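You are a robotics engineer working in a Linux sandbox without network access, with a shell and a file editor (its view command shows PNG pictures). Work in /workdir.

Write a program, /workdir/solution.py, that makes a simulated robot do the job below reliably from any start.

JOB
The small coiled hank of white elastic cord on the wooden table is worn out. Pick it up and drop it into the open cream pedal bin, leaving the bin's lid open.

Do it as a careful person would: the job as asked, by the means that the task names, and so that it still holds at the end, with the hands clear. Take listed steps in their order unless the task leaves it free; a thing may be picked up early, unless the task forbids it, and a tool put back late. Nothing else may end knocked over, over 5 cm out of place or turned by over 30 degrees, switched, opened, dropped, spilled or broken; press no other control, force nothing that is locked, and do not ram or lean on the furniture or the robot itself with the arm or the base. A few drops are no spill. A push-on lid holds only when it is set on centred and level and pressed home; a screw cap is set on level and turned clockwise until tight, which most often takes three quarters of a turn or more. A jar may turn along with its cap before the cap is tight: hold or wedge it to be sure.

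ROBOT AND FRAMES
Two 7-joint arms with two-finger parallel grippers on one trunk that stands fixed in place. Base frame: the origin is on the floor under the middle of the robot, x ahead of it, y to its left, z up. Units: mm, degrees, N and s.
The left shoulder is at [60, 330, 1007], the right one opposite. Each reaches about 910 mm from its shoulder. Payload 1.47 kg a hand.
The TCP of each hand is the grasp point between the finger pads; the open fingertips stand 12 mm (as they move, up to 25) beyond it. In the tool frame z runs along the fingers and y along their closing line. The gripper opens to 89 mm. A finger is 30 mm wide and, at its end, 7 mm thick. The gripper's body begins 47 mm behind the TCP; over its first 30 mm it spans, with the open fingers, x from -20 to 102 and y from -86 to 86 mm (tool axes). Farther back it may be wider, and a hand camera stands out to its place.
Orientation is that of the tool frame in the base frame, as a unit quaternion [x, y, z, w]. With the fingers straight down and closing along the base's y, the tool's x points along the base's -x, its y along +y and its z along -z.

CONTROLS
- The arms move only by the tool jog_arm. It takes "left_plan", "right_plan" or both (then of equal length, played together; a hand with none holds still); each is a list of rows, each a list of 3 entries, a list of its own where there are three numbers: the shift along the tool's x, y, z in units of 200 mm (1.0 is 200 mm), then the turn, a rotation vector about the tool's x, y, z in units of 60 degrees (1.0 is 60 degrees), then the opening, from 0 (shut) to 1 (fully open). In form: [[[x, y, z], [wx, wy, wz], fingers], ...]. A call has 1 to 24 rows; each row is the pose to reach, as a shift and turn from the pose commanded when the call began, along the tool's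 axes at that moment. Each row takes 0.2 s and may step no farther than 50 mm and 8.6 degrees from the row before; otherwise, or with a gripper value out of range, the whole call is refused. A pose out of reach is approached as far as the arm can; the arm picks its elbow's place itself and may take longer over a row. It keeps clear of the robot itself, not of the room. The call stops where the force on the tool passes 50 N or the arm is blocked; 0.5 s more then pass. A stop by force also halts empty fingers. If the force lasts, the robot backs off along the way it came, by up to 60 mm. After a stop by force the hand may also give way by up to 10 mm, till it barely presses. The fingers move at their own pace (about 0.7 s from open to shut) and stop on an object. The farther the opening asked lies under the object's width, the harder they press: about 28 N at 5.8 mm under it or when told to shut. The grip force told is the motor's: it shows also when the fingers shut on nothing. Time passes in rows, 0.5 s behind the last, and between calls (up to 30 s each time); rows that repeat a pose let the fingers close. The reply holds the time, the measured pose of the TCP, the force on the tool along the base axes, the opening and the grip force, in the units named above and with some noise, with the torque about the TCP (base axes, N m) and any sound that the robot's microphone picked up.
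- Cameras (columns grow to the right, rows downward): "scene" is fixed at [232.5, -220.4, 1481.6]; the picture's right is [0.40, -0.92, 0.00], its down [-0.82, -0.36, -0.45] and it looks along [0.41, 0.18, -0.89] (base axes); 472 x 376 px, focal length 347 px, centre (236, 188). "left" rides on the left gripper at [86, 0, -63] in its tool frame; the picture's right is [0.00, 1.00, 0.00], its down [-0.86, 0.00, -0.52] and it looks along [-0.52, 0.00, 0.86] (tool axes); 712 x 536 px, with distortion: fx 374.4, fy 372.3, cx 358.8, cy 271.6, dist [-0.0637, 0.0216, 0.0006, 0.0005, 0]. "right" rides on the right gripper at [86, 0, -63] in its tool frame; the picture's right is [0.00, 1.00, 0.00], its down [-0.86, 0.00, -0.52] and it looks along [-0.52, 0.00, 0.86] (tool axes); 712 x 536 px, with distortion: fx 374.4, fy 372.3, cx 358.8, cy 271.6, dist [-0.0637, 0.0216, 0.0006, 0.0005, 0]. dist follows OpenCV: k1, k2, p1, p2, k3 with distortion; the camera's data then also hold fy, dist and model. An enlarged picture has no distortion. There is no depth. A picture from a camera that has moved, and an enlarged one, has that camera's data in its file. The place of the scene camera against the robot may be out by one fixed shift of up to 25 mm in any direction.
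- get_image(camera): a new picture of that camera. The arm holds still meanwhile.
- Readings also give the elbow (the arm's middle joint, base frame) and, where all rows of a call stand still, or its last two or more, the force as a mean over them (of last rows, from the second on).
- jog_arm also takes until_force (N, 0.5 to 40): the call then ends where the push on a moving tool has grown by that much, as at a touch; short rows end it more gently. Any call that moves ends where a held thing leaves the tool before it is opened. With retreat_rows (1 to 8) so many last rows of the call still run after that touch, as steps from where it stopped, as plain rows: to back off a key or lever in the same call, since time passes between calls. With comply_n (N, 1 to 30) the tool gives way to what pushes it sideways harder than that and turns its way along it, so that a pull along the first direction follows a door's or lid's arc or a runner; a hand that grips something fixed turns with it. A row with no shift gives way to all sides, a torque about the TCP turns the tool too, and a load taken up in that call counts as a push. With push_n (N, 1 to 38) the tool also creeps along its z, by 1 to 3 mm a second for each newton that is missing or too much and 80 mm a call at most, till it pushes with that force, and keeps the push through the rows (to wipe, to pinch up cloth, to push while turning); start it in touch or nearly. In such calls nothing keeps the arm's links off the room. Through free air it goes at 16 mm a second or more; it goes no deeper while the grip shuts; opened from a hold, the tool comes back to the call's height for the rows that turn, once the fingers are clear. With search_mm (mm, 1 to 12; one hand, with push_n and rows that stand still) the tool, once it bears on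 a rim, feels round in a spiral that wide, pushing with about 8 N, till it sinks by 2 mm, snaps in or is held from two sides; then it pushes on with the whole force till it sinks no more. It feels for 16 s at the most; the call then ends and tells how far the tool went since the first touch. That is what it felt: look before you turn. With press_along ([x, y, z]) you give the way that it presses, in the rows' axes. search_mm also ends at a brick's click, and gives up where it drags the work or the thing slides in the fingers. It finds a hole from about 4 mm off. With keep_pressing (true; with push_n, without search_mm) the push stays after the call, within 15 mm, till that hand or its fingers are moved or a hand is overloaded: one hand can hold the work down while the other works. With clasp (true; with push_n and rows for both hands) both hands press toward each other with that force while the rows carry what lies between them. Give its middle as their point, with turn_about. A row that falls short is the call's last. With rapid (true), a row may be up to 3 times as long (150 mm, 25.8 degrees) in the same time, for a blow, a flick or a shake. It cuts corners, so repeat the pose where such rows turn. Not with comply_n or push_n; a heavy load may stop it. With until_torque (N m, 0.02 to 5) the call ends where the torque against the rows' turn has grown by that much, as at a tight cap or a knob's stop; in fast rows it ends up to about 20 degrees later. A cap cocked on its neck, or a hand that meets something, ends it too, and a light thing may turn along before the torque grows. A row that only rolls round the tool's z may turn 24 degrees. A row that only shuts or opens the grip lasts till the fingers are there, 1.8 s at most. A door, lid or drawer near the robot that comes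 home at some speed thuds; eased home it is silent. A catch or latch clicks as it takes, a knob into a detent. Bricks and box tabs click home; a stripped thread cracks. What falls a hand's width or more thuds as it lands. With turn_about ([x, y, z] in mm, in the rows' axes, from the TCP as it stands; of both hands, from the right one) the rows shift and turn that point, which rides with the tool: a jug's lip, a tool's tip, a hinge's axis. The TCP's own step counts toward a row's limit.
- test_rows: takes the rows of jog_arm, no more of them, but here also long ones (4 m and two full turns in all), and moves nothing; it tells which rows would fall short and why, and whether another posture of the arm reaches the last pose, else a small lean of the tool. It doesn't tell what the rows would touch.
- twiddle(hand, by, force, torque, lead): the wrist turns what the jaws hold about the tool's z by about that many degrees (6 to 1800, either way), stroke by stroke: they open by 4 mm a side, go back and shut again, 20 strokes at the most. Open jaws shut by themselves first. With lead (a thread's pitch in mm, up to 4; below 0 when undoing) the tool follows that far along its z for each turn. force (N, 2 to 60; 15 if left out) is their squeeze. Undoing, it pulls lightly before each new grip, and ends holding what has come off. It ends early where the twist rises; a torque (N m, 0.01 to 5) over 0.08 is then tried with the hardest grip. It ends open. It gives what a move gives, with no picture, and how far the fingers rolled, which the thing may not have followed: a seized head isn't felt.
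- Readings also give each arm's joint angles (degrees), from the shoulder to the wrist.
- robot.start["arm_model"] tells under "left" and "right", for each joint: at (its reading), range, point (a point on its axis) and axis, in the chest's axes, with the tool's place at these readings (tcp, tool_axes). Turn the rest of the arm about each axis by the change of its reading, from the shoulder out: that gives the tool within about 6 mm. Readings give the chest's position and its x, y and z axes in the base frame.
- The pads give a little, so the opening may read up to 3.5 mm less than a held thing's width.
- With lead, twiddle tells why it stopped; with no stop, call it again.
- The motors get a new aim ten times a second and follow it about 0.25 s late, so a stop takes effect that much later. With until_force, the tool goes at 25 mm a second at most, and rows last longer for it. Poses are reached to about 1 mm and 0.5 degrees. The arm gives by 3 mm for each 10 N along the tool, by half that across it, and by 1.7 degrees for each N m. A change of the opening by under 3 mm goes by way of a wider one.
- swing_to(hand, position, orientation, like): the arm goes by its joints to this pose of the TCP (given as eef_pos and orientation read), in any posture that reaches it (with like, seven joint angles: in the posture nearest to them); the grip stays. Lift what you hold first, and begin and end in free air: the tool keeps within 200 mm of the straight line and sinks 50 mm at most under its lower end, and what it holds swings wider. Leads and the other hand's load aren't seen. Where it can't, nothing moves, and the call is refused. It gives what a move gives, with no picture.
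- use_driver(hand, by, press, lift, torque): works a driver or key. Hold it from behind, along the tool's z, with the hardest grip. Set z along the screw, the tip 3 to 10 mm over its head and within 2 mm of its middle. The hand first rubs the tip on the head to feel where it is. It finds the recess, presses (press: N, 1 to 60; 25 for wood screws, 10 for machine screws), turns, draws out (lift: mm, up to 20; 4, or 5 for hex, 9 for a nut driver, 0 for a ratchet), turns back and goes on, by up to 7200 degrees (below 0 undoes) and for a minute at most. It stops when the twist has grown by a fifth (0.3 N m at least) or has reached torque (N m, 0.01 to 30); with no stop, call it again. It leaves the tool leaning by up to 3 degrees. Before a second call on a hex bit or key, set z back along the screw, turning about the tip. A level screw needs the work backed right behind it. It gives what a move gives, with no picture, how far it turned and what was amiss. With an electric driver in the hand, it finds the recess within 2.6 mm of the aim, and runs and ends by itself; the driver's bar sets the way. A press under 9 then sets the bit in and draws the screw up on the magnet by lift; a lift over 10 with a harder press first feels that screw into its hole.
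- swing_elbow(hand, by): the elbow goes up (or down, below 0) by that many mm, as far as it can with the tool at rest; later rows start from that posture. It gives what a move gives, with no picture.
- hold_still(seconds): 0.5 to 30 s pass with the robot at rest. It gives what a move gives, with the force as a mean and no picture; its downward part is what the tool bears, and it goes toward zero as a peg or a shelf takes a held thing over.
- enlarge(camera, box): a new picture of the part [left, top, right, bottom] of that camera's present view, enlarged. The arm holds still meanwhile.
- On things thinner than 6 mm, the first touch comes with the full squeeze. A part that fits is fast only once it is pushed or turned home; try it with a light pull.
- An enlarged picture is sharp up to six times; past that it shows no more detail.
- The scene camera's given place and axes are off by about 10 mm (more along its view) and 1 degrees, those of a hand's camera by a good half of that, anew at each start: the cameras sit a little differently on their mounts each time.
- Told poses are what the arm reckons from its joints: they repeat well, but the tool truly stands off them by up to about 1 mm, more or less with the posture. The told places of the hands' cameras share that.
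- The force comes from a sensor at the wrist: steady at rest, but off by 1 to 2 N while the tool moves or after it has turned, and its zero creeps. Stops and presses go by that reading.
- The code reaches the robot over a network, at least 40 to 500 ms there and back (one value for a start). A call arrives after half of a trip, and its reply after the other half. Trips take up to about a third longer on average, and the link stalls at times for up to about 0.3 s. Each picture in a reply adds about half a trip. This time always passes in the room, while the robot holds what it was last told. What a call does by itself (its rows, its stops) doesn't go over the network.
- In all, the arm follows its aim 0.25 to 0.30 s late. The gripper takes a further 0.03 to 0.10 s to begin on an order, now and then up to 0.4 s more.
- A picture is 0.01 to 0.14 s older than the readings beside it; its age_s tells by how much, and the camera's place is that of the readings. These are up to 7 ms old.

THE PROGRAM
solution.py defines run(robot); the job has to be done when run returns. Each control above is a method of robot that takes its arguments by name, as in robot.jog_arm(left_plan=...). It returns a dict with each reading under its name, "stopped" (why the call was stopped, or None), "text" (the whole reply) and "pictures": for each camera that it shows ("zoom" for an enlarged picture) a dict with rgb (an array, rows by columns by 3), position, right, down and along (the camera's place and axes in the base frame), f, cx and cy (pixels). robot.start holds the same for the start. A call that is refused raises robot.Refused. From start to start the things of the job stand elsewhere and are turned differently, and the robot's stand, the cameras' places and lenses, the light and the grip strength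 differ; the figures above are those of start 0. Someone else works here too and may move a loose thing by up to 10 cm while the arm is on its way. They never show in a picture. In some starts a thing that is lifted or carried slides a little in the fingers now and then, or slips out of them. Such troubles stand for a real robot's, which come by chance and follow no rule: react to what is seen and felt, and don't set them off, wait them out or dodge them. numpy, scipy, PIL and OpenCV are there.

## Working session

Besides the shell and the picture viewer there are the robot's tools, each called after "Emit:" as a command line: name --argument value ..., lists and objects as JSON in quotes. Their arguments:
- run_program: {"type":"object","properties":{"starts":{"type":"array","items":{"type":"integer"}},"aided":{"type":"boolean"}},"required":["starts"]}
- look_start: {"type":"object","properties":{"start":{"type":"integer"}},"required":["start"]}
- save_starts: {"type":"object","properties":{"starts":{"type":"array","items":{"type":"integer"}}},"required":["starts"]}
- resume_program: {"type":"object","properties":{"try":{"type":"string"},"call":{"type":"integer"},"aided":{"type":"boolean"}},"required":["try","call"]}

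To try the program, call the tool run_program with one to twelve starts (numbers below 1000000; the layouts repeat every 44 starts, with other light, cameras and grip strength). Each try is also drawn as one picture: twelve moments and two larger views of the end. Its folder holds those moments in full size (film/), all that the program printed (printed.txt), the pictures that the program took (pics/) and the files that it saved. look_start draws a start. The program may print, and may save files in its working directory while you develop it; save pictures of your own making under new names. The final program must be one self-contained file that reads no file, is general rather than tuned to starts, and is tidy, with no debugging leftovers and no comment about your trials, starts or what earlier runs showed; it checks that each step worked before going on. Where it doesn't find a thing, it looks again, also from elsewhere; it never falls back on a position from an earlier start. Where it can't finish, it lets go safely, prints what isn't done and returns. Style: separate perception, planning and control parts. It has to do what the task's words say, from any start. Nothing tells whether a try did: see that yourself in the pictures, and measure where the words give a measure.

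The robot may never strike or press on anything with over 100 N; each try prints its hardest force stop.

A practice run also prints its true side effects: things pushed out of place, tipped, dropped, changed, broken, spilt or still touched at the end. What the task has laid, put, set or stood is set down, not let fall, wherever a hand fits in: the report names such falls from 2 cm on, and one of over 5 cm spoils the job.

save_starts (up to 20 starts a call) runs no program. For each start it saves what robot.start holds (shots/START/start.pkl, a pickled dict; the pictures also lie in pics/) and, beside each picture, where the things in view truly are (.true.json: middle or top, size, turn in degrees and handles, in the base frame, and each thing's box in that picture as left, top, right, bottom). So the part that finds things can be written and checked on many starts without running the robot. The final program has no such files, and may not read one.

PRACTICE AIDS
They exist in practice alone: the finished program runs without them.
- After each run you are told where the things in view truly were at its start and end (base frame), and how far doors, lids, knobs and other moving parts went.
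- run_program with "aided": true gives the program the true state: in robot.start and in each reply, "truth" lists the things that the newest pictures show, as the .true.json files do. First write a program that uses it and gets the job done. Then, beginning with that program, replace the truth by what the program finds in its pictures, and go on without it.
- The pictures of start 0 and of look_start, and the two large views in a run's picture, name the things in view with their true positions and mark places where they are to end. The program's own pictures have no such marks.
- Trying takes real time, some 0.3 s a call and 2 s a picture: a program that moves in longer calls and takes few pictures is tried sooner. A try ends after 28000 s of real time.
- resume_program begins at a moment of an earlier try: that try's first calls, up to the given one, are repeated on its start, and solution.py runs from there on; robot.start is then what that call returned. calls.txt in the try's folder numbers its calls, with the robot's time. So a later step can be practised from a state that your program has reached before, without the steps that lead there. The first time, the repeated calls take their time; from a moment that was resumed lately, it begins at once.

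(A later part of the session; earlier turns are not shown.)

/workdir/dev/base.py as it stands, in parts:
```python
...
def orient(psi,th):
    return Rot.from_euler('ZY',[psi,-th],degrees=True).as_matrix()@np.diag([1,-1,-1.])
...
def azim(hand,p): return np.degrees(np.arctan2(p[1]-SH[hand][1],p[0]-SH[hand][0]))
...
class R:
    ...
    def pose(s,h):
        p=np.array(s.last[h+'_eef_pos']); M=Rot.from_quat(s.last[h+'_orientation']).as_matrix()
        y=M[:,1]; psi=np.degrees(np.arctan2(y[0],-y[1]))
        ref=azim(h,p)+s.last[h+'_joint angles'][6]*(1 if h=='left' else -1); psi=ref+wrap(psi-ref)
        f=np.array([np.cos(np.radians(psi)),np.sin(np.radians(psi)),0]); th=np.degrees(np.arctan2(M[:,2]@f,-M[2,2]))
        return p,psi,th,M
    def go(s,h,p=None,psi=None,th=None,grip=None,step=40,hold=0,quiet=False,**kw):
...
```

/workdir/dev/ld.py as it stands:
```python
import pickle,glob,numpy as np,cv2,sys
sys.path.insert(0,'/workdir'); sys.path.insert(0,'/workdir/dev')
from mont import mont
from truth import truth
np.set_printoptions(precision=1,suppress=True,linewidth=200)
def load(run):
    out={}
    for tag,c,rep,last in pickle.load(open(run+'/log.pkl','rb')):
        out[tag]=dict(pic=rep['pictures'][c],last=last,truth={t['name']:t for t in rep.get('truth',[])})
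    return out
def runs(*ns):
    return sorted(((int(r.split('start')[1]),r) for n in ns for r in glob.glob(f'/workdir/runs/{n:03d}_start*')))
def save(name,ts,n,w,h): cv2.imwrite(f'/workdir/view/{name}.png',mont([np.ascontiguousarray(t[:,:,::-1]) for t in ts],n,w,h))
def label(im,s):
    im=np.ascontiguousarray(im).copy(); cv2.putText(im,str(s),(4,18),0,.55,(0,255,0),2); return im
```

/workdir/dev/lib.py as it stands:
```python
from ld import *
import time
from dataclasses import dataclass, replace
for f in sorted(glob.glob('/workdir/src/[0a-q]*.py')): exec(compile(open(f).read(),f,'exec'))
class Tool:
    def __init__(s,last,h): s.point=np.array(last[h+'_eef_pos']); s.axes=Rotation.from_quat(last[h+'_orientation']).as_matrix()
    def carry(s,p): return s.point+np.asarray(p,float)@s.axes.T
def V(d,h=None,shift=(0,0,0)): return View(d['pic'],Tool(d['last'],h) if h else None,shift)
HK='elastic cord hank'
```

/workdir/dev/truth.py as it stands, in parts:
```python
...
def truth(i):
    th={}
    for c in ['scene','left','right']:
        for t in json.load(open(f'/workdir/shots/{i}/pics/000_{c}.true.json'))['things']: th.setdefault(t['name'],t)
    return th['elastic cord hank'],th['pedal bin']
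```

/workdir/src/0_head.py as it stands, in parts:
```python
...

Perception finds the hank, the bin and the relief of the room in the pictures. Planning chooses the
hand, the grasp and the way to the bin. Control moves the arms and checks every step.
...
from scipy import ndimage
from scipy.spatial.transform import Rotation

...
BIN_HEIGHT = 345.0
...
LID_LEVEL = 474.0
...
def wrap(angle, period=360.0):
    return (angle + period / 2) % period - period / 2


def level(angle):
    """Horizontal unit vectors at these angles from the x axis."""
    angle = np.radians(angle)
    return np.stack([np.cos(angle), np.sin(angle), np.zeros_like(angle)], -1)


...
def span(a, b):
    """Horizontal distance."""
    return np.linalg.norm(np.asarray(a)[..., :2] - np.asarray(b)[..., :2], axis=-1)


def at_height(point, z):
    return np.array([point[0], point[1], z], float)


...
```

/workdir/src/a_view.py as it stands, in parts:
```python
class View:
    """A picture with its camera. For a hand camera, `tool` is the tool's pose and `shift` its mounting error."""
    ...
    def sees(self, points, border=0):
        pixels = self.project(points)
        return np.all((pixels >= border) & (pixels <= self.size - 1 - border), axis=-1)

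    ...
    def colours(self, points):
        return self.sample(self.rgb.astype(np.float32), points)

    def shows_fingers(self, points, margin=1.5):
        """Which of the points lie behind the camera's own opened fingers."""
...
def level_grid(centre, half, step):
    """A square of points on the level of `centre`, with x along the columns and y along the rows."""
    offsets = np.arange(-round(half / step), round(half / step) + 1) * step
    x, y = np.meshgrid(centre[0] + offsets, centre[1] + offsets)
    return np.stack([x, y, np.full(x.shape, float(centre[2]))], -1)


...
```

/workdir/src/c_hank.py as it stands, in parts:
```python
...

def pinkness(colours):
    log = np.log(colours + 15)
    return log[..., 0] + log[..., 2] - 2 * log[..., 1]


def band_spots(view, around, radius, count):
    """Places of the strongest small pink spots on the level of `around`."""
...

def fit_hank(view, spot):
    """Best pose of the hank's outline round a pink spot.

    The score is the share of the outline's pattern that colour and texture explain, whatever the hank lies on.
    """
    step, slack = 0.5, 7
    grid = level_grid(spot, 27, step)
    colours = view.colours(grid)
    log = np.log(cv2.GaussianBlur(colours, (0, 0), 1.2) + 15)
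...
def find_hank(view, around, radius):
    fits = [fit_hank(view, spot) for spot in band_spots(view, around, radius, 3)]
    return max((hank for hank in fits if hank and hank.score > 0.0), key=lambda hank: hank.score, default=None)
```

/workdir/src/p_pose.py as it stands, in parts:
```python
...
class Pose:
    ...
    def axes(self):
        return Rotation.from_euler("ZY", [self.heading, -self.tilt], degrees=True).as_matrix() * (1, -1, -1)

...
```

View /workdir/view/a.png

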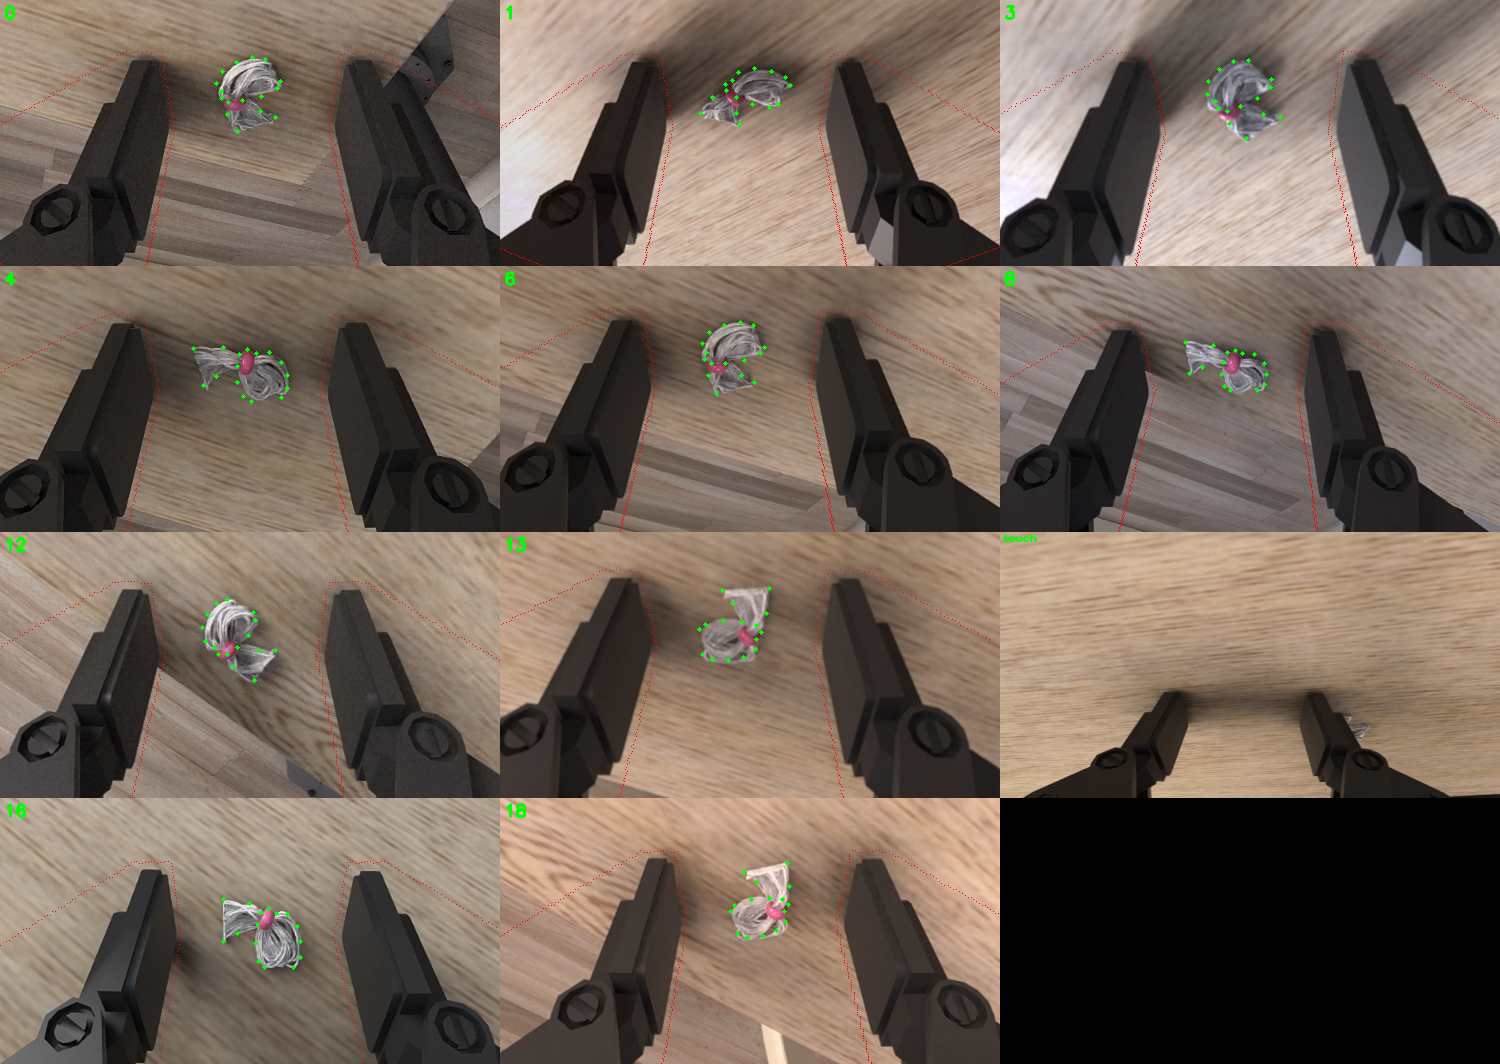

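```bash
cd /workdir/dev; cat > t5.py <<'E'
from lib import *
for i,r in runs(25):
    D=load(r)
    if 'touch' not in D: continue
    T=Tool(D['touch']['last'],'left'); tilt=np.degrees(np.arccos(-T.axes[2,2]))
    print(i,round(tilt,1),round(T.point[2]-750,1),'model',round(22.6*np.cos(np.radians(tilt))+15*np.sin(np.radians(tilt)),1),D['touch']['last']['left_force'],D['touch']['last']['stopped'][:90] if D['touch']['last']['stopped'] else None, np.round(np.degrees(T.axes[2,1]),2))
E
python t5.py
cat > ../src/b_stereo.py <<'E'
def stereo_points(first, second):
    """Surface points from two views of a hand camera that moved sideways between them."""
    if (second.origin - first.origin) @ first.axes[0] < 0:
        first, second = second, first
    base = np.linalg.norm(second.origin - first.origin)
    right = (second.origin - first.origin) / base
    down = np.cross(first.axes[2], right)
    down /= np.linalg.norm(down)
    focal, (width, height), reach = first.focal[0], first.size, 144
    u, v = np.meshgrid(np.arange(width + reach, dtype=np.float32), np.arange(height, dtype=np.float32))
    rays = np.stack([u - reach - width / 2, v - height / 2, np.full_like(u, focal)], -1) / focal
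    rays = rays @ np.array([right, down, np.cross(right, down)])
    pair = [cv2.GaussianBlur(view.colours(view.origin + rays), (0, 0), 0.8) for view in (first, second)]
    matcher = cv2.StereoSGBM_create(0, reach, 7, P1=600, P2=5000, disp12MaxDiff=1, preFilterCap=31, uniquenessRatio=12,
                                    speckleWindowSize=250, speckleRange=1, mode=cv2.STEREO_SGBM_MODE_HH)
    disparity = matcher.compute(*(image.astype(np.uint8) for image in pair)).astype(np.float32) / 16
    points = first.origin + rays * (focal * base / np.maximum(disparity, 1))[..., None]

    a, b = (grey - cv2.GaussianBlur(grey, (0, 0), 4) for grey in (image.mean(2) for image in pair))
    b = cv2.remap(b, u - disparity, v, cv2.INTER_LINEAR)
    ab, aa, bb = (cv2.blur(product, (13, 13)) for product in (a * b, a * a, b * b))
    good = (disparity > 4) & (ab > 0.6 * np.sqrt(np.abs(aa * bb)))
    for view in (first, second):
        good &= view.sees(points, 4) & ~view.shows_fingers(points, margin=3)
    return points[good]


E
cat > ../src/d_bin.py <<'E'
@dataclass
class Bin:
    centre: np.ndarray  # the middle of the rim
    lid_side: float = 0.0  # bearing of the upright lid from there

    def lid_edge(self):
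        turn = np.radians(np.arange(0, 360, 5))[:, None]
        middle = at_height(self.centre + LID_OFFSET * level(self.lid_side), LID_LEVEL)
        return middle + BIN_RADIUS * (np.cos(turn) * level(self.lid_side + 90) + np.sin(turn) * UP)


def bin_mouths(view, around, radius):
    """(score, middle) of dark discs as wide as the bin's mouth, the most convincing first."""
    step, pad = 4.0, 40
    grid = level_grid(at_height(around, BIN_HEIGHT), radius + pad * step, step)
    seen = view.sees(grid) & ~view.shows_fingers(grid)
    light = np.log(cv2.GaussianBlur(view.colours(grid).mean(2), (0, 0), 0.7) + 8)
    dark = np.clip((np.log(np.percentile(view.rgb, 85)) - light - 0.7) / 0.6, 0, 1)

    def ring(image, angle, distance):
        x, y = pad + np.round(level(angle)[:2] * distance / step).astype(int)
        return image[y:y + len(image) - 2 * pad, x:x + len(image) - 2 * pad]

    total, count = 0.0, 0
    for angle in np.arange(0, 360, 7.5):
        inside = np.max([ring(light, angle, BIN_RADIUS - inset) for inset in (14, 24)], axis=0)
        outside = np.max([ring(light, angle, BIN_RADIUS + outset) for outset in (-2, 2, 8)], axis=0)
        visible = ring(seen, angle, BIN_RADIUS - 24) & ring(seen, angle, BIN_RADIUS + 8)
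        total = total + visible * np.clip((outside - inside) / 0.7, 0, 1) * ring(dark, angle, BIN_RADIUS - 19)
        count = count + visible
    centres = grid[pad:-pad, pad:-pad]
    scores = cv2.GaussianBlur(total / np.maximum(count, 30), (0, 0), 0.8)
    peaks = (scores == ndimage.maximum_filter(scores, 41)) & (scores > 0.2)
    return sorted(zip(scores[peaks], centres[peaks]), key=lambda mouth: -mouth[0])


def find_open_bin(view, points, around):
    """The bin under the camera: a dark mouth, a raised rim round it and a lid standing beside it."""
    for score, centre in bin_mouths(view, around, 150)[:1]:
        near = points[span(points, centre) < 2 * BIN_RADIUS]
        on_rim = (np.abs(span(near, centre) - BIN_RADIUS) < 25) & (np.abs(near[:, 2] - BIN_HEIGHT) < 60)
        offsets = near[near[:, 2] > BIN_HEIGHT + 50] - at_height(centre, LID_LEVEL)
        sides = np.arange(0.0, 360.0, 3.0)
        off_plane = np.abs(offsets @ level(sides).T - LID_OFFSET - 8)
        off_middle = np.hypot(offsets @ level(sides + 90).T, offsets[:, 2:])
        votes = (np.clip(1 - off_plane / 30, 0, 1) * (off_middle < BIN_RADIUS + 20)).sum(0)
        print('   ', round(score, 2), on_rim.sum(), np.median(near[on_rim, 2]), round(votes.max()), votes[abs(wrap(sides - sides[votes.argmax()])) > 60].max())
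        if score > 0.5 and on_rim.sum() > 300 and votes.max() > 100:
            return Bin(centre, float(sides[votes.argmax()]))
    return None


E
cat > t6.py <<'E'
from lib import *
for i in range(30):
    s=pickle.load(open(f'/workdir/shots/{i}/start.pkl','rb')); H,B=truth(i); out=f'{i}'
    for c in ('scene','right'):
        v=View(s['pictures'][c]); ms=bin_mouths(v,(600,0),700)
        out+=f' | {c} '+' '.join(f"{sc:.2f}{'*' if span(m,B['centre'])<60 else str(m[:2].astype(int)).replace(' ',',')}" for sc,m in ms[:3])
    v=View(s['pictures']['scene']); sp=band_spots(v,(650,0,753.5),800,8)
    d=span(sp,H['centre']); out+=f" | hank rank {np.argmin(d) if len(d) and d.min()<50 else None} of {len(sp)}"
    print(out)
for i,r in runs(25):
    D=load(r); A,Bv=V(D['binA'],'right'),V(D['binB'],'right'); T=truth(i)[1]
    P=stereo_points(A,Bv); b=find_open_bin(Bv,P,np.array(T['centre'])+[30,20,0]); print(i,b and (b.centre[:2]-T['centre'][:2],wrap(b.lid_side-T['yaw']-90)))
E
python t6.py
```

```text
0 0.3 22.2 model 22.7 [-0.1, 0.2, 0.5] stopped in row 7 (left hand): the force on the tool changed by as much as was asked; the c -0.07
1 0.3 22.4 model 22.7 [0.1, 0.1, 0.9] stopped in row 7 (left hand): the force on the tool changed by as much as was asked; the c 0.02
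3 0.5 22.5 model 22.7 [-0.3, -0.3, 0.8] stopped in row 7 (left hand): the force on the tool changed by as much as was asked; the c 0.46
4 9.9 23.9 model 24.8 [-0.3, 0.1, 0.5] stopped in row 8 (left hand): the force on the tool changed by as much as was asked; the c 0.15
6 nan 22.2 model nan [-0.2, 0.5, 0.4] stopped in row 7 (left hand): the force on the tool changed by as much as was asked; the c 0.0
8 0.0 22.1 model 22.6 [-0.2, -0.4, 0.6] stopped in row 7 (left hand): the force on the tool changed by as much as was asked; the c 0.0
12 14.7 25.5 model 25.7 [-0.2, 0.1, 0.7] stopped in row 8 (left hand): the force on the tool changed by as much as was asked; the c -0.23
13 9.8 23.8 model 24.8 [0.0, -0.1, 0.8] stopped in row 7 (left hand): the force on the tool changed by as much as was asked; the c 0.03
15 0.1 21.9 model 22.6 [0.0, 0.1, 0.1] stopped in row 7 (left hand): the force on the tool changed by as much as was asked; the c -0.11
16 50.2 26.1 model 26.0 [0.7, -0.3, 0.3] stopped in row 7 (left hand): the force on the tool changed by as much as was asked; the c 0.07
18 10.0 24.3 model 24.9 [-0.3, -0.2, 0.7] stopped in row 8 (left hand): the force on the tool changed by as much as was asked; the c 0.34
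0 | scene 0.88* 0.27[1068,-584] 0.24[1056,-384] | right 0.82* 0.28[,452,-100] 0.25[1256,-688] | hank rank None of 8
1 | scene 0.53* 0.28[,,44,-480] 0.26[1068,,336] | right 0.86* 0.37[1216,,368] | hank rank 5 of 8
2 | scene 0.73* 0.21[,136,-228] | right 0.83* 0.39[1260,,308] | hank rank 0 of 8
3 | scene 0.85* 0.31[,88,180] 0.27[,472,-548] | right 0.77* 0.25[1276,,552] 0.21[1156,,552] | hank rank 3 of 8
4 | scene 0.76* 0.29[-100,,248] 0.29[,,44,-168] | right 0.79* 0.25[472,-48] 0.21[1108,-260] | hank rank 0 of 8
5 | scene 0.64* 0.26[,,-8,-268] 0.24[,80,492] | right 0.97* 0.37[1300,,328] 0.28[1188,,248] | hank rank 0 of 8
6 | scene 0.82* 0.22[,724,-548] | right 0.92* 0.26[1300,-660] 0.26[1300,,200] | hank rank 1 of 8
7 | scene 0.62* 0.21[144,400] | right 0.90* 0.29[1272,,400] 0.27[1248,-688] | hank rank 0 of 8
8 | scene 0.59* 0.26[-100,-656] 0.25[,,16,-132] | right 0.80* 0.30[1292,,332] 0.26[1184,,232] | hank rank 3 of 8
9 | scene 0.73* 0.30[,172,-692] 0.24[192,-12] | right 0.87* 0.30[1252,,240] 0.23[1064,-208] | hank rank 0 of 8
10 | scene 0.95* 0.31[808,680] 0.25[,,4,432] | right 0.79* 0.26[1268,,180] 0.25[1260,-672] | hank rank 4 of 8
11 | scene 0.96* 0.29[108,,48] 0.27[,0,44] | right 0.71* 0.25[1300,,236] 0.25[1168,-616] | hank rank 1 of 8
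12 | scene 0.91* 0.35[-96,536] 0.27[-96,276] | right 0.91* 0.41[1224,,444] 0.29[1264,-664] | hank rank 4 of 8
13 | scene 0.84* 0.28[1064,-480] 0.28[,56,-24] | right 0.92* 0.39[1284,,248] 0.25[1148,,140] | hank rank None of 8
14 | scene 0.71* 0.22[324,636] 0.20[140,-56] | right 0.92* 0.25[1264,,,92] 0.21[1092,-180] | hank rank 0 of 8
15 | scene 0.92* 0.31[,72,-64] 0.30[32,36] | right 0.92* 0.28[1224,,248] 0.26[1232,-700] | hank rank 1 of 8
16 | scene 0.82* 0.21[,172,-700] | right 0.94* 0.30[1300,,280] 0.26[1204,,188] | hank rank 1 of 8
17 | scene 0.87* 0.33[-64,280] 0.26[,-64,-264] | right 0.84* 0.27[1268,,188] 0.26[1268,-596] | hank rank None of 8
18 | scene 0.89* 0.26[,-24,-380] 0.25[,608,-688] | right 0.76* 0.23[316,208] | hank rank None of 8
19 | scene 0.72* 0.28[152,,40] 0.24[-96,400] | right 0.80* 0.23[1228,-700] | hank rank 0 of 8
20 | scene 0.79* 0.28[-36,,-8] 0.26[204,,12] | right 0.78* 0.22[1136,-140] | hank rank 0 of 8
21 | scene 0.79* 0.34[,292,-112] 0.25[48,28] | right 0.94* 0.26[1252,,192] 0.26[1264,-652] | hank rank None of 8
22 | scene 0.88* 0.28[,-56,-584] 0.23[,28,496] | right 0.92* 0.38[1272,,392] 0.28[1176,-672] | hank rank 0 of 8
23 | scene 0.93* 0.31[88,20] 0.27[1040,-288] | right 0.91* 0.28[1268,,180] 0.27[1252,-700] | hank rank None of 8
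24 | scene 0.74* 0.26[,,-8,-404] 0.24[-100,-556] | right 0.86* 0.34[1280,,252] | hank rank 0 of 8
25 | scene 0.68* 0.35[,-28,-640] 0.26[,-76,-256] | right 0.77* 0.36[1300,,420] 0.26[1148,,304] | hank rank 0 of 8
26 | scene 0.72* 0.28[,-48,-372] 0.28[-52,328] | right 0.95* | hank rank None of 8
27 | scene 0.73* 0.32[-100,-624] 0.31[-96,648] | right 0.94* 0.34[1300,,348] 0.27[1216,-688] | hank rank 0 of 8
28 | scene 0.82* 0.30[256,684] 0.29[188,-60] | right 0.83* 0.27[1300,,364] 0.26[1196,-596] | hank rank 1 of 8
29 | scene 0.82* | right 0.82* 0.25[1256,,216] 0.20[1032,-296] | hank rank 0 of 8
    0.87 5306 333.0292929277186 1343 344.93653168976556
0 (array([ 2., -4.]), -5.0)
    0.98 4934 363.4438192498109 954 370.6590905035098
1 (array([6., 0.]), 2.0)
    0.89 4880 333.29310294031495 889 360.7914930312374
3 (array([-6.,  8.]), 1.0)
    0.98 5617 354.12839458925 2081 560.8630057899472
4 (array([-6.,  4.]), -1.0)
    0.94 5022 343.228419639748 2587 756.8083956261797
6 (array([-2.,  0.]), -3.0)
    0.97 3868 348.57255674164065 1413 266.43790068203856
7 (array([ 6., -8.]), -17.0)
    0.8 4552 322.67387350278693 546 374.4222972942893
8 (array([6., 0.]), -10.0)
    0.94 4901 348.87731815905295 1425 514.9244056386985
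12 (array([10.,  0.]), -5.0)
    0.91 5330 336.05202853553783 1855 1305.7123892604282
13 (array([ 2., -4.]), 11.0)
    0.9 4853 338.5038685868368 1272 466.0034387164205
15 (array([-6.,  8.]), 1.0)
    0.96 4792 339.88141318956315 1484 476.11198697178577
16 (array([2., 4.]), 3.0)
    0.97 5303 357.3071274586672 1223 226.39287076668714
18 (array([2., 4.]), 5.0)/workdir/dev/t5.py:5: RuntimeWarning: invalid value encountered in arccos
  T=Tool(D['touch']['last'],'left'); tilt=np.degrees(np.arccos(-T.axes[2,2]))
```

```bash
cd /workdir/dev; python - <<'E'
import re
s=open('../src/c_hank.py').read()
a=s.index('def pinkness'); b=s.index('def fit_hank')
s=s[:a]+'''def stands_out(image, blur, distance):
    """By how much each pixel exceeds everything that lies `distance` pixels from it."""
    image = cv2.GaussianBlur(image, (0, 0), blur)
    reach = round(distance)
    ring = cv2.circle(np.zeros((2 * reach + 1,) * 2, np.uint8), (reach, reach), reach, 1)
    return image - cv2.dilate(image, ring)


def hank_spots(view, around, radius, count, coarse=False):
    """Likely places of the hank on the level of `around`: small pink spots or, in a coarse picture, pale ones too."""
    step = max(radius / 400, 0.6)
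    grid = level_grid(around, radius, step)
    red, green, blue = np.log(view.colours(grid) + 15).transpose(2, 0, 1)
    strength = stands_out(red + blue - 2 * green, 1.5 / step, 10 / step)
    if coarse:
        strength = cv2.dilate(strength, np.ones((5, 5), np.uint8)) + 2 * stands_out(blue - red, 5 / step, 28 / step)
    strength *= view.sees(grid) & (span(grid, around) < radius)
    rows, columns = np.nonzero((strength == ndimage.maximum_filter(strength, int(40 / step))) & (strength > 0.04))
    order = np.argsort(-strength[rows, columns])[:count]
    return grid[rows[order], columns[order]], strength[rows[order], columns[order]]


'''+s[b:]
s=s.replace('for spot in band_spots(view, around, radius, 3)]','for spot in hank_spots(view, around, radius, 3)[0]]')
open('../src/c_hank.py','w').write(s)
s=open('../src/d_bin.py').read()
a=s.index('        offsets = near'); b=s.index('    return None',a)
s=s[:a]+'''        raised = near[near[:, 2] > BIN_HEIGHT + 50]
        if score < 0.5 or on_rim.sum() < 300 or len(raised) < 100:
            continue
        tree = cKDTree(raised * (1, 1, 0.4))

        def support(option):
            edge = option.lid_edge()
            return np.clip(1 - tree.query(edge[edge[:, 2] > LID_LEVEL - 50] * (1, 1, 0.4))[0] / 40, 0, 1).mean()

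        best = max((Bin(centre, side) for side in range(0, 360, 3)), key=support)
        print('   ', round(support(best),2), round(max(support(Bin(centre,s)) for s in range(0,360,3) if abs(wrap(s-best.lid_side))>45),2))
        if support(best) > 0.4:
            return best
'''+s[b:]
open('../src/d_bin.py','w').write(s)
s=open('../src/0_head.py').read().replace('from scipy.spatial.transform','from scipy.spatial import cKDTree\nfrom scipy.spatial.transform'); open('../src/0_head.py','w').write(s)
E
cat > t6.py <<'E'
from lib import *
for i in range(30):
    s=pickle.load(open(f'/workdir/shots/{i}/start.pkl','rb')); H,B=truth(i); out=f'{i}'
    v=View(s['pictures']['scene'])
    for co in (False,True):
        sp,st=hank_spots(v,(650,0,753.5),800,8,co)
        d=span(sp,H['centre']); out+=f" | rank {np.argmin(d) if len(d) and d.min()<50 else None} {np.round(st[:4]*100)}"
    print(out)
for i,r in runs(25):
    D=load(r); A,Bv=V(D['binA'],'right'),V(D['binB'],'right'); T=truth(i)[1]
    P=stereo_points(A,Bv); b=find_open_bin(Bv,P,np.array(T['centre'])+[30,20,0]); print(i,b and (b.centre[:2]-T['centre'][:2],wrap(b.lid_side-T['yaw']-90)))
E
python t6.py
```

```text
0 | rank 1 [17. 13.  8.  8.] | rank 1 [36. 33. 22. 21.]
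1 | rank 1 [29. 11.  9.  7.] | rank 0 [33. 27. 27. 18.]
2 | rank 0 [35.  5.  5.  4.] | rank 0 [58.  7.  4.]
3 | rank 0 [19. 15. 11.  8.] | rank 0 [43. 35. 22. 10.]
4 | rank 0 [28.  9.  8.  7.] | rank 0 [50. 10.  9.  8.]
5 | rank 0 [25.  6.  5.  4.] | rank 0 [49.  6.  6.  5.]
6 | rank 0 [28. 12.] | rank 0 [48. 26. 15.  9.]
7 | rank 0 [28. 12. 12.  8.] | rank 0 [50. 11. 10. 10.]
8 | rank 0 [16. 13. 11. 11.] | rank 0 [30. 15. 13. 10.]
9 | rank 0 [39. 15. 10.  8.] | rank 0 [57. 10.  7.  6.]
10 | rank 1 [17. 16.  5.  5.] | rank 0 [36. 19.  9.  9.]
11 | rank 0 [24. 11. 10. 10.] | rank 0 [43. 14. 10.  9.]
12 | rank 1 [8. 7. 5.] | rank 0 [27. 23.  7.  6.]
13 | rank 2 [16. 13. 10.  5.] | rank 1 [37. 33. 21. 10.]
14 | rank 0 [32.  9.  9.  7.] | rank 0 [52.  7.  6.  5.]
15 | rank 0 [27.] | rank 0 [49. 11.  9.  8.]
16 | rank 0 [33.  9.  9.  8.] | rank 0 [55. 10.  8.  8.]
17 | rank 0 [16. 13. 11.  9.] | rank 0 [39. 35. 22. 13.]
18 | rank 0 [8. 7. 6. 5.] | rank 0 [29.  8.  6.  5.]
19 | rank 0 [28.  8.  7.  7.] | rank 0 [52. 11. 10.  7.]
20 | rank 0 [34.  7.  7.  7.] | rank 0 [43.  8.  6.  5.]
21 | rank 0 [13. 10.  9.  9.] | rank 0 [35. 24. 19. 10.]
22 | rank 0 [20.  9.  6.  5.] | rank 0 [43. 14.  4.  4.]
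23 | rank 0 [25. 21. 14. 12.] | rank 2 [89. 65. 44. 37.]
24 | rank 0 [18.  9.  9.  8.] | rank 0 [38.  6.  6.  5.]
25 | rank 0 [32. 10.  8.  8.] | rank 0 [51. 11.  8.  8.]
26 | rank 1 [23. 13. 13. 10.] | rank 3 [76. 52. 45. 32.]
27 | rank 0 [36. 10.  8.  6.] | rank 0 [50.  6.  6.  5.]
28 | rank 0 [37.  7.  7.  6.] | rank 0 [57.  8.  8.  7.]
29 | rank 0 [41.  6.  5.  4.] | rank 0 [67. 10.  4.]
    0.78 0.22
0 (array([ 2., -4.]), -2.0)
    0.73 0.28
1 (array([6., 0.]), 2.0)
    0.72 0.27
3 (array([-6.,  8.]), -2.0)
    0.87 0.23
4 (array([-6.,  4.]), -1.0)
    0.87 0.31
6 (array([-2.,  0.]), 0.0)
    0.7 0.23
7 (array([ 6., -8.]), 1.0)
    0.27 0.22
8 None
    0.84 0.28
12 (array([10.,  0.]), -2.0)
    0.8 0.39
13 (array([ 2., -4.]), -1.0)
    0.81 0.22
15 (array([-6.,  8.]), 1.0)
    0.84 0.23
16 (array([2., 4.]), 0.0)
    0.69 0.22
18 (array([2., 4.]), 2.0)
```

```bash
cd /workdir/dev; python - <<'E'
from lib import *
ts=[]
for i,r in runs(25):
    if i in (8,6,15):
        D=load(r); ts+=[label(D['binB']['pic']['rgb'],i),label(D['hankB']['pic']['rgb'],i)]
save('a',ts[::2]+ts[1::2],3,560,420)
E
```

```text
(no output)
```

View /workdir/view/a.png

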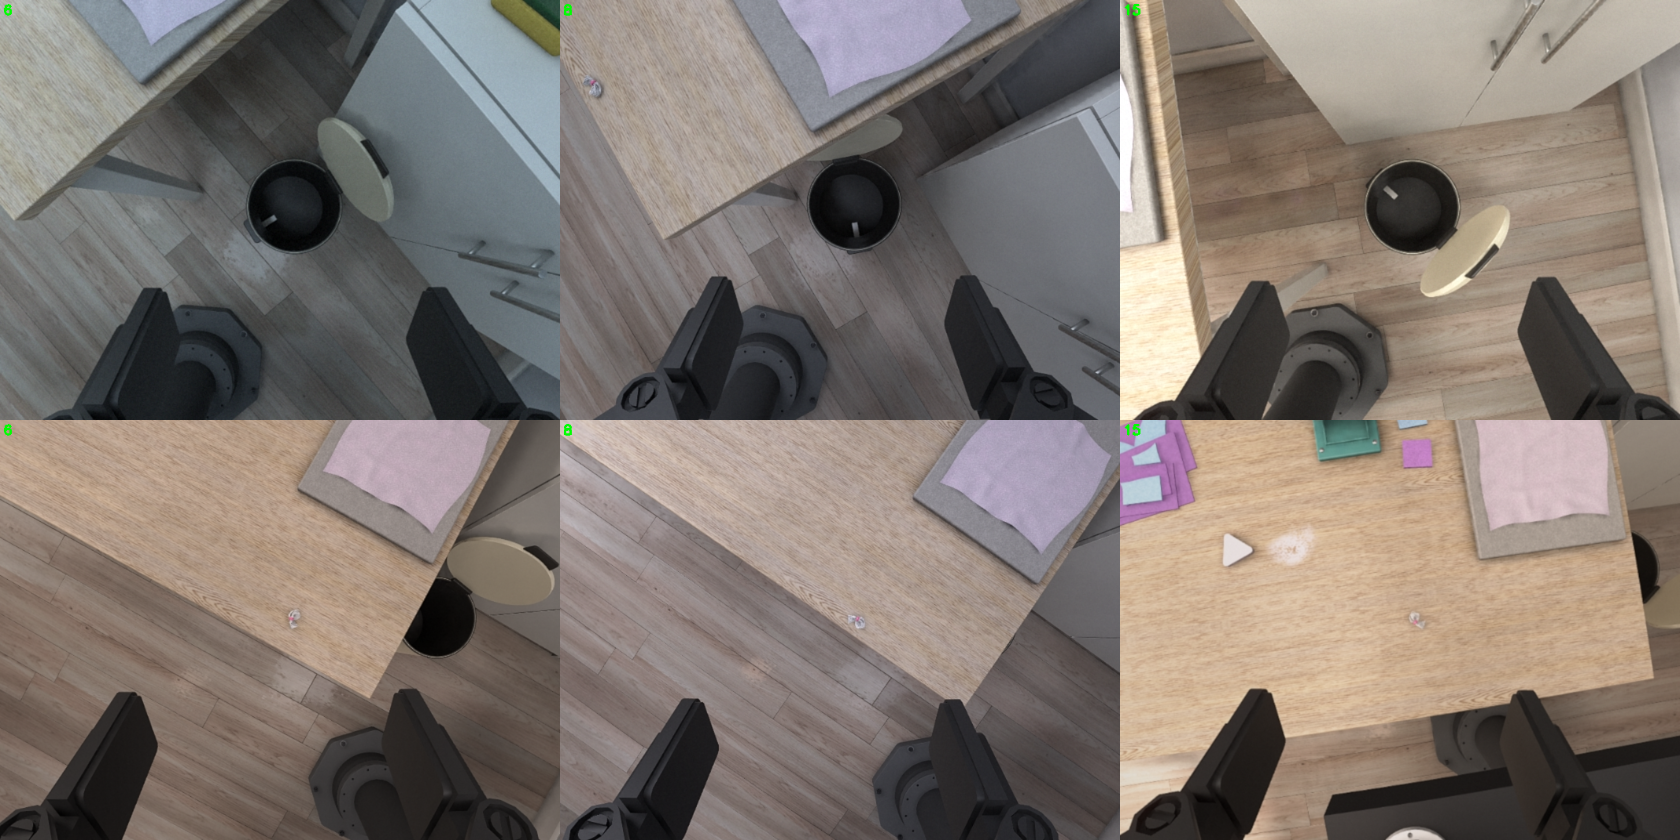

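```bash
cd /workdir; cat runs/023_start*/printed.txt runs/024_start*/printed.txt | cut -c1-170 | head -40; python - <<'E'
import pickle
print({tuple(pickle.load(open(f'shots/{i}/start.pkl','rb'))['chest position']) for i in range(30)})
print(pickle.load(open(f'shots/0/start.pkl','rb'))['arm_model']['left']['range'])
E
cat > dev/e15.py <<'E'
def fwd(psi): return np.array([np.cos(np.radians(psi)),np.sin(np.radians(psi)),0])
def gp(H,psi,th):
    t=np.tan(np.radians(max(th,1e-3))); c=(min(30,3.5/t)-3.5*t)/2
    return np.array([H[0],H[1],750])-fwd(psi)*c-orient(psi,th)@[-15,0,25]
def swing(r,h,p,psi,th):
    az=azim(h,p); sg=1 if h=='left' else -1
    r.last=r.r.swing_to(hand=h,position=[float(v) for v in p],orientation=Rot.from_matrix(orient(psi,th)).as_quat().tolist(),like=[-sg*az,15,0,105,0,55,sg*wrap(psi-az)])
VERB=False
def run(robot):
    r=R(robot); r.extra=lambda:None; h='left'
    hk=r.truth['elastic cord hank']; H=np.array(hk['centre'])
    swing(r,'right',np.array([330,-600,1100.]),-45,0)
    swing(r,h,np.array([H[0]-30,H[1],900]),azim(h,H),15)
    t=robot.test_rows(left_plan=[[[0,0,.2],[0,0,0],1],[[2,0,0],[0,0,0],1],[[0,0,0],[0,0,0],1]]); print({k:v for k,v in t.items()})
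    t=robot.test_rows(left_plan=[[[0,0,.2],[0,0,0],1]]); print({k:v for k,v in t.items()})
    az=azim(h,H); psi=az+(hk['yaw']+62+90-az+90)%180-90; G=gp(H,psi,0)
    r.go(h,G+[0,0,16],psi,0,grip=.62); r.go(h,G-[0,0,8],psi,0,until_force=3,step=3); r.go(h,r.pose(h)[0]+[0,0,3.2],psi,0)
    for g in (31,27.5,26.5,26,25.5,25,24.5,24,23,22,26,25,24.5,24,24.5,25,25.5):
        L=r.go(h,grip=g/88.9,hold=3); print(g,L['time_s'],L[h+'_finger_gap'],L[h+'_grip_force'],L[h+'_force'][2],L['stopped'])
    r.go(h,grip=.62,hold=3); r.go(h,r.pose(h)[0]+[0,0,50])
E
cat dev/base.py dev/e15.py > solution.py
```

```text
swing 3.6 right [ 330. -600. 1100.] [330.2, -600.2, 1100.2] [-43.9, -18.5, -0.9, 113.8, -0.3, 84.4, 0.6] [27.9, -301.0, 1301.9]
swing 7.1 left [422. 266. 900.] [421.7, 266.2, 899.8] [-26.9, -30.1, 39.1, 155.9, 31.2, 36.8, -22.0] [-25.0, 249.9, 1281.0]
  shut 25.9 [ 82.8 108.4]
 | 25.9 4.3 [ 0.1 -0.4]
RES 21.2 rel 62 th 0 lift 2 grip 0.27 flip False | F 2.2 gap 25.9 3.8 in [ 0.1  0.8 20.7] 1 | moves 1 24.0 [-24.  -15.4  73.2] 170
  shut 25.7 [79.1 86.5]
 | 25.7 7.6 [-0.  -0.8] | 25.7 8.0 [ 0.  -0.7] | 25.2 7.1 [-1.2  0.8] | 25.2 6.9 [-1.3  0.3] | 25.2 6.2 [-1.4  0.9] | 25.2 7.0 [-1.4  0.5] | 25.2 5.9 [-1.6  0.7] | 25.2 6
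RES 54.6 rel 62 th 0 lift 2 grip 0.255 flip True | F 3.3 gap 25.7 8.1 in [-0.3  0.7 22.6] 169 | moves 12 25.2 [ 0.1  0.2 19.7] 172
  shut 25.2 [76.6 92.9]
 | 24.7 1.5 [-0.  -0.4] | 24.7 1.6 [-0.  -0.3] | 24.7 1.6 [-0.2 -0.5] | 24.7 1.6 [ 0.1 -0.2] | 24.7 1.3 [-0.  -0.3] | 24.7 2.2 [-0.  -0.3] | 24.7 1.1 [-0.2 -0.4] | 24.7 1
RES 89.4 rel 62 th 0 lift 2 grip 0.27 flip True | F 2.5 gap 24.7 1.6 in [-1.3  0.1 22. ] 167 | moves 12 24.7 [-2.4 -0.2 21.7] 167
  shut 24.5 [76.1 99.7]
 | 24.5 2.6 [-0.1 -0.5] | 24.5 2.2 [-0.  -0.7] | 24.5 2.3 [-0.1 -0.5] | 24.5 2.3 [-0.1 -0.3] | 24.5 2.3 [-0.1 -0.6] | 24.5 2.4 [-0.2 -0.6] | 24.5 2.7 [-0.2 -0.4] | 24.5 2
RES 124.0 rel 62 th 0 lift 2 grip 0.255 flip True | F 3.0 gap 24.5 2.7 in [-2.9  0.1 20.2] 159 | moves 12 24.5 [-3.4 -0.3 20.3] 159
swing 3.9 right [ 330. -600. 1100.] [329.5, -600.0, 1099.9] [-45.6, -18.4, 0.5, 113.7, 0.1, 84.7, -0.1] [30.9, -298.9, 1301.9]
swing 7.8 left [567. 297. 900.] [567.0, 296.7, 899.7] [5.5, 3.1, -1.7, 130.2, -0.2, 31.8, 0.6] [127.9, 324.9, 1297.1]
  shut 25.5 [114.7 104.1]

RES 22.8 rel 62 th 0 lift 2 grip 0.27 flip False | F 2.4 gap 25.5 3.4 in [-0.3  0.1 19.7] 9 | moves 0 23.9 [  7.9 -18.5 132.4] 0
  shut 25.8 [ 99.8 121.7]
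 | 25.8 10.1 [ 0.5 -0.6] | 25.8 10.7 [ 0.4 -0.4] | 25.5 0.6 [ 0.1 -0.3] | 25.5 10.5 [ 0.6 -0.5] | 25.5 10.4 [ 0.7 -0.5] | 25.1 9.7 [-0.5 -2.7] | 25.1 10.2 [-0.7 -2.5] | 2
RES 59.1 rel 62 th 0 lift 2 grip 0.255 flip False | F 2.5 gap 25.8 10.4 in [ 0.7  0.8 20.8] 5 | moves 12 25.1 [ 0.7  1.2 21.3] 7
  shut 25.5 [ 99.4 126.5]
 | 23.9 0.1 None
RES 76.1 rel 62 th 0 lift 2 grip 0.27 flip False | F 2.1 gap 25.5 4.7 in [-1.   1.4 20. ] 4 | moves 1 23.6 [-10.8  19.  135.3] 167
  shut 25.8 [96.8 95. ]
 | 22.4 0.1 None
RES 93.6 rel 62 th 0 lift 2 grip 0.255 flip True | F 2.6 gap 25.8 9.8 in [ 0.4  1.5 23.5] 168 | moves 1 22.4 [111.3  59.2 131.3] 0
swing 3.6 right [ 330. -600. 1100.] [329.7, -600.1, 1099.7] [-43.7, -18.6, -1.0, 114.0, -0.4, 84.4, 0.5] [27.9, -300.9, 1301.0]
swing 7.2 left [707. 348. 900.] [706.8, 347.4, 899.9] [9.0, 28.0, -12.4, 95.9, 8.5, 42.0, -5.2] [241.8, 313.0, 1241.9]
RES rel 62 sq 1.2 roll 0 pitch 0 flip False gap 25.1 1.8 OK 23  | 25.1 [-0.1  0.1] | 25.1 [-0.1  0.3] | 25.1 [ 0. -0.] | 25.1 [-0.  0.]
RES rel 62 sq 1.2 roll 55 pitch 0 flip False gap 25.5 2.4 LOST 6  | 24.3 None
RES rel 62 sq 9 roll 55 pitch 0 flip True gap 12.5 27.8 OK 24  | 6.5 [ 1.6 -0.4] | 6.5 [ 1.7 -0.4] | 6.5 [ 1.8 -0.4] | 6.5 [ 1.9 -0.4]
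RES rel 62 sq 1.2 roll 0 pitch 70 flip True gap 25.5 3.0 LOST 10  | 25.5 [-0.  0.] | 23.6 None
RES rel 62 sq 9 roll 0 pitch 70 flip False gap 25.8 27.0 LOST 18  | 25.5 [ 0.  -0.2] | 25.5 [ 0.1 -0.2] | 0.0 None
RES rel 62 sq 1.2 roll 0 pitch 0 flip False gap 25.5 3.6 OK 23  | 25.5 [-0.   0.2] | 25.5 [-0.   0.1] | 25.5 [0.  0.2] | 25.5 [0.1 0.1]
RES rel 62 sq 1.2 roll 55 pitch 0 flip False gap 25.1 11.4 LOST 5  | 21.3 None
RES rel 62 sq 9 roll 55 pitch 0 flip True gap 25.1 26.0 LOST 9  | 25.1 [ 0.3 -0.1] | 0.0 [ 59.7 -94.3]
RES rel 62 sq 1.2 roll 0 pitch 70 flip True gap 25.1 3.1 OK 23  | 25.1 [-0.  0.] | 25.1 [0.2 0. ] | 25.1 [ 0. -0.] | 25.1 [-0.  -0.2]
RES rel 62 sq 9 roll 0 pitch 70 flip True gap 24.7 25.9 LOST 4  | 0.0 None
{(-0.1, 0.1, 1007.0), (0.2, -0.2, 1007.0), (-0.0, -0.1, 1007.0), (-0.2, 0.1, 1006.9), (0.1, 0.1, 1006.9), (-0.2, -0.1, 1007.0), (-0.1, -0.1, 1007.0), (0.1, 0.2, 1007.0), (0.1, -0.1, 1007.0), (0.0, 0.0, 1007.0), (0.0, 0.0, 1007.1), (-0.3, -0.0, 1007.0), (0.1, 0.2, 1006.8), (-0.2, 0.0, 1007.0), (0.1, 0.0, 1007.0), (0.1, 0.0, 1007.1), (-0.1, -0.0, 1007.0), (0.0, 0.1, 1007.1), (-0.0, 0.1, 1007.2), (0.1, 0.0, 1006.8), (0.1, -0.3, 1006.9), (-0.0, 0.1, 1006.8), (0.1, 0.1, 1007.0), (-0.1, 0.0, 1006.9)}
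[[-175.0, 175.0], [-116.0, 118.0], [-175.0, 175.0], [-3.0, 181.0], [-175.0, 175.0], [-95.0, 178.0], [-175.0, 175.0]]
```

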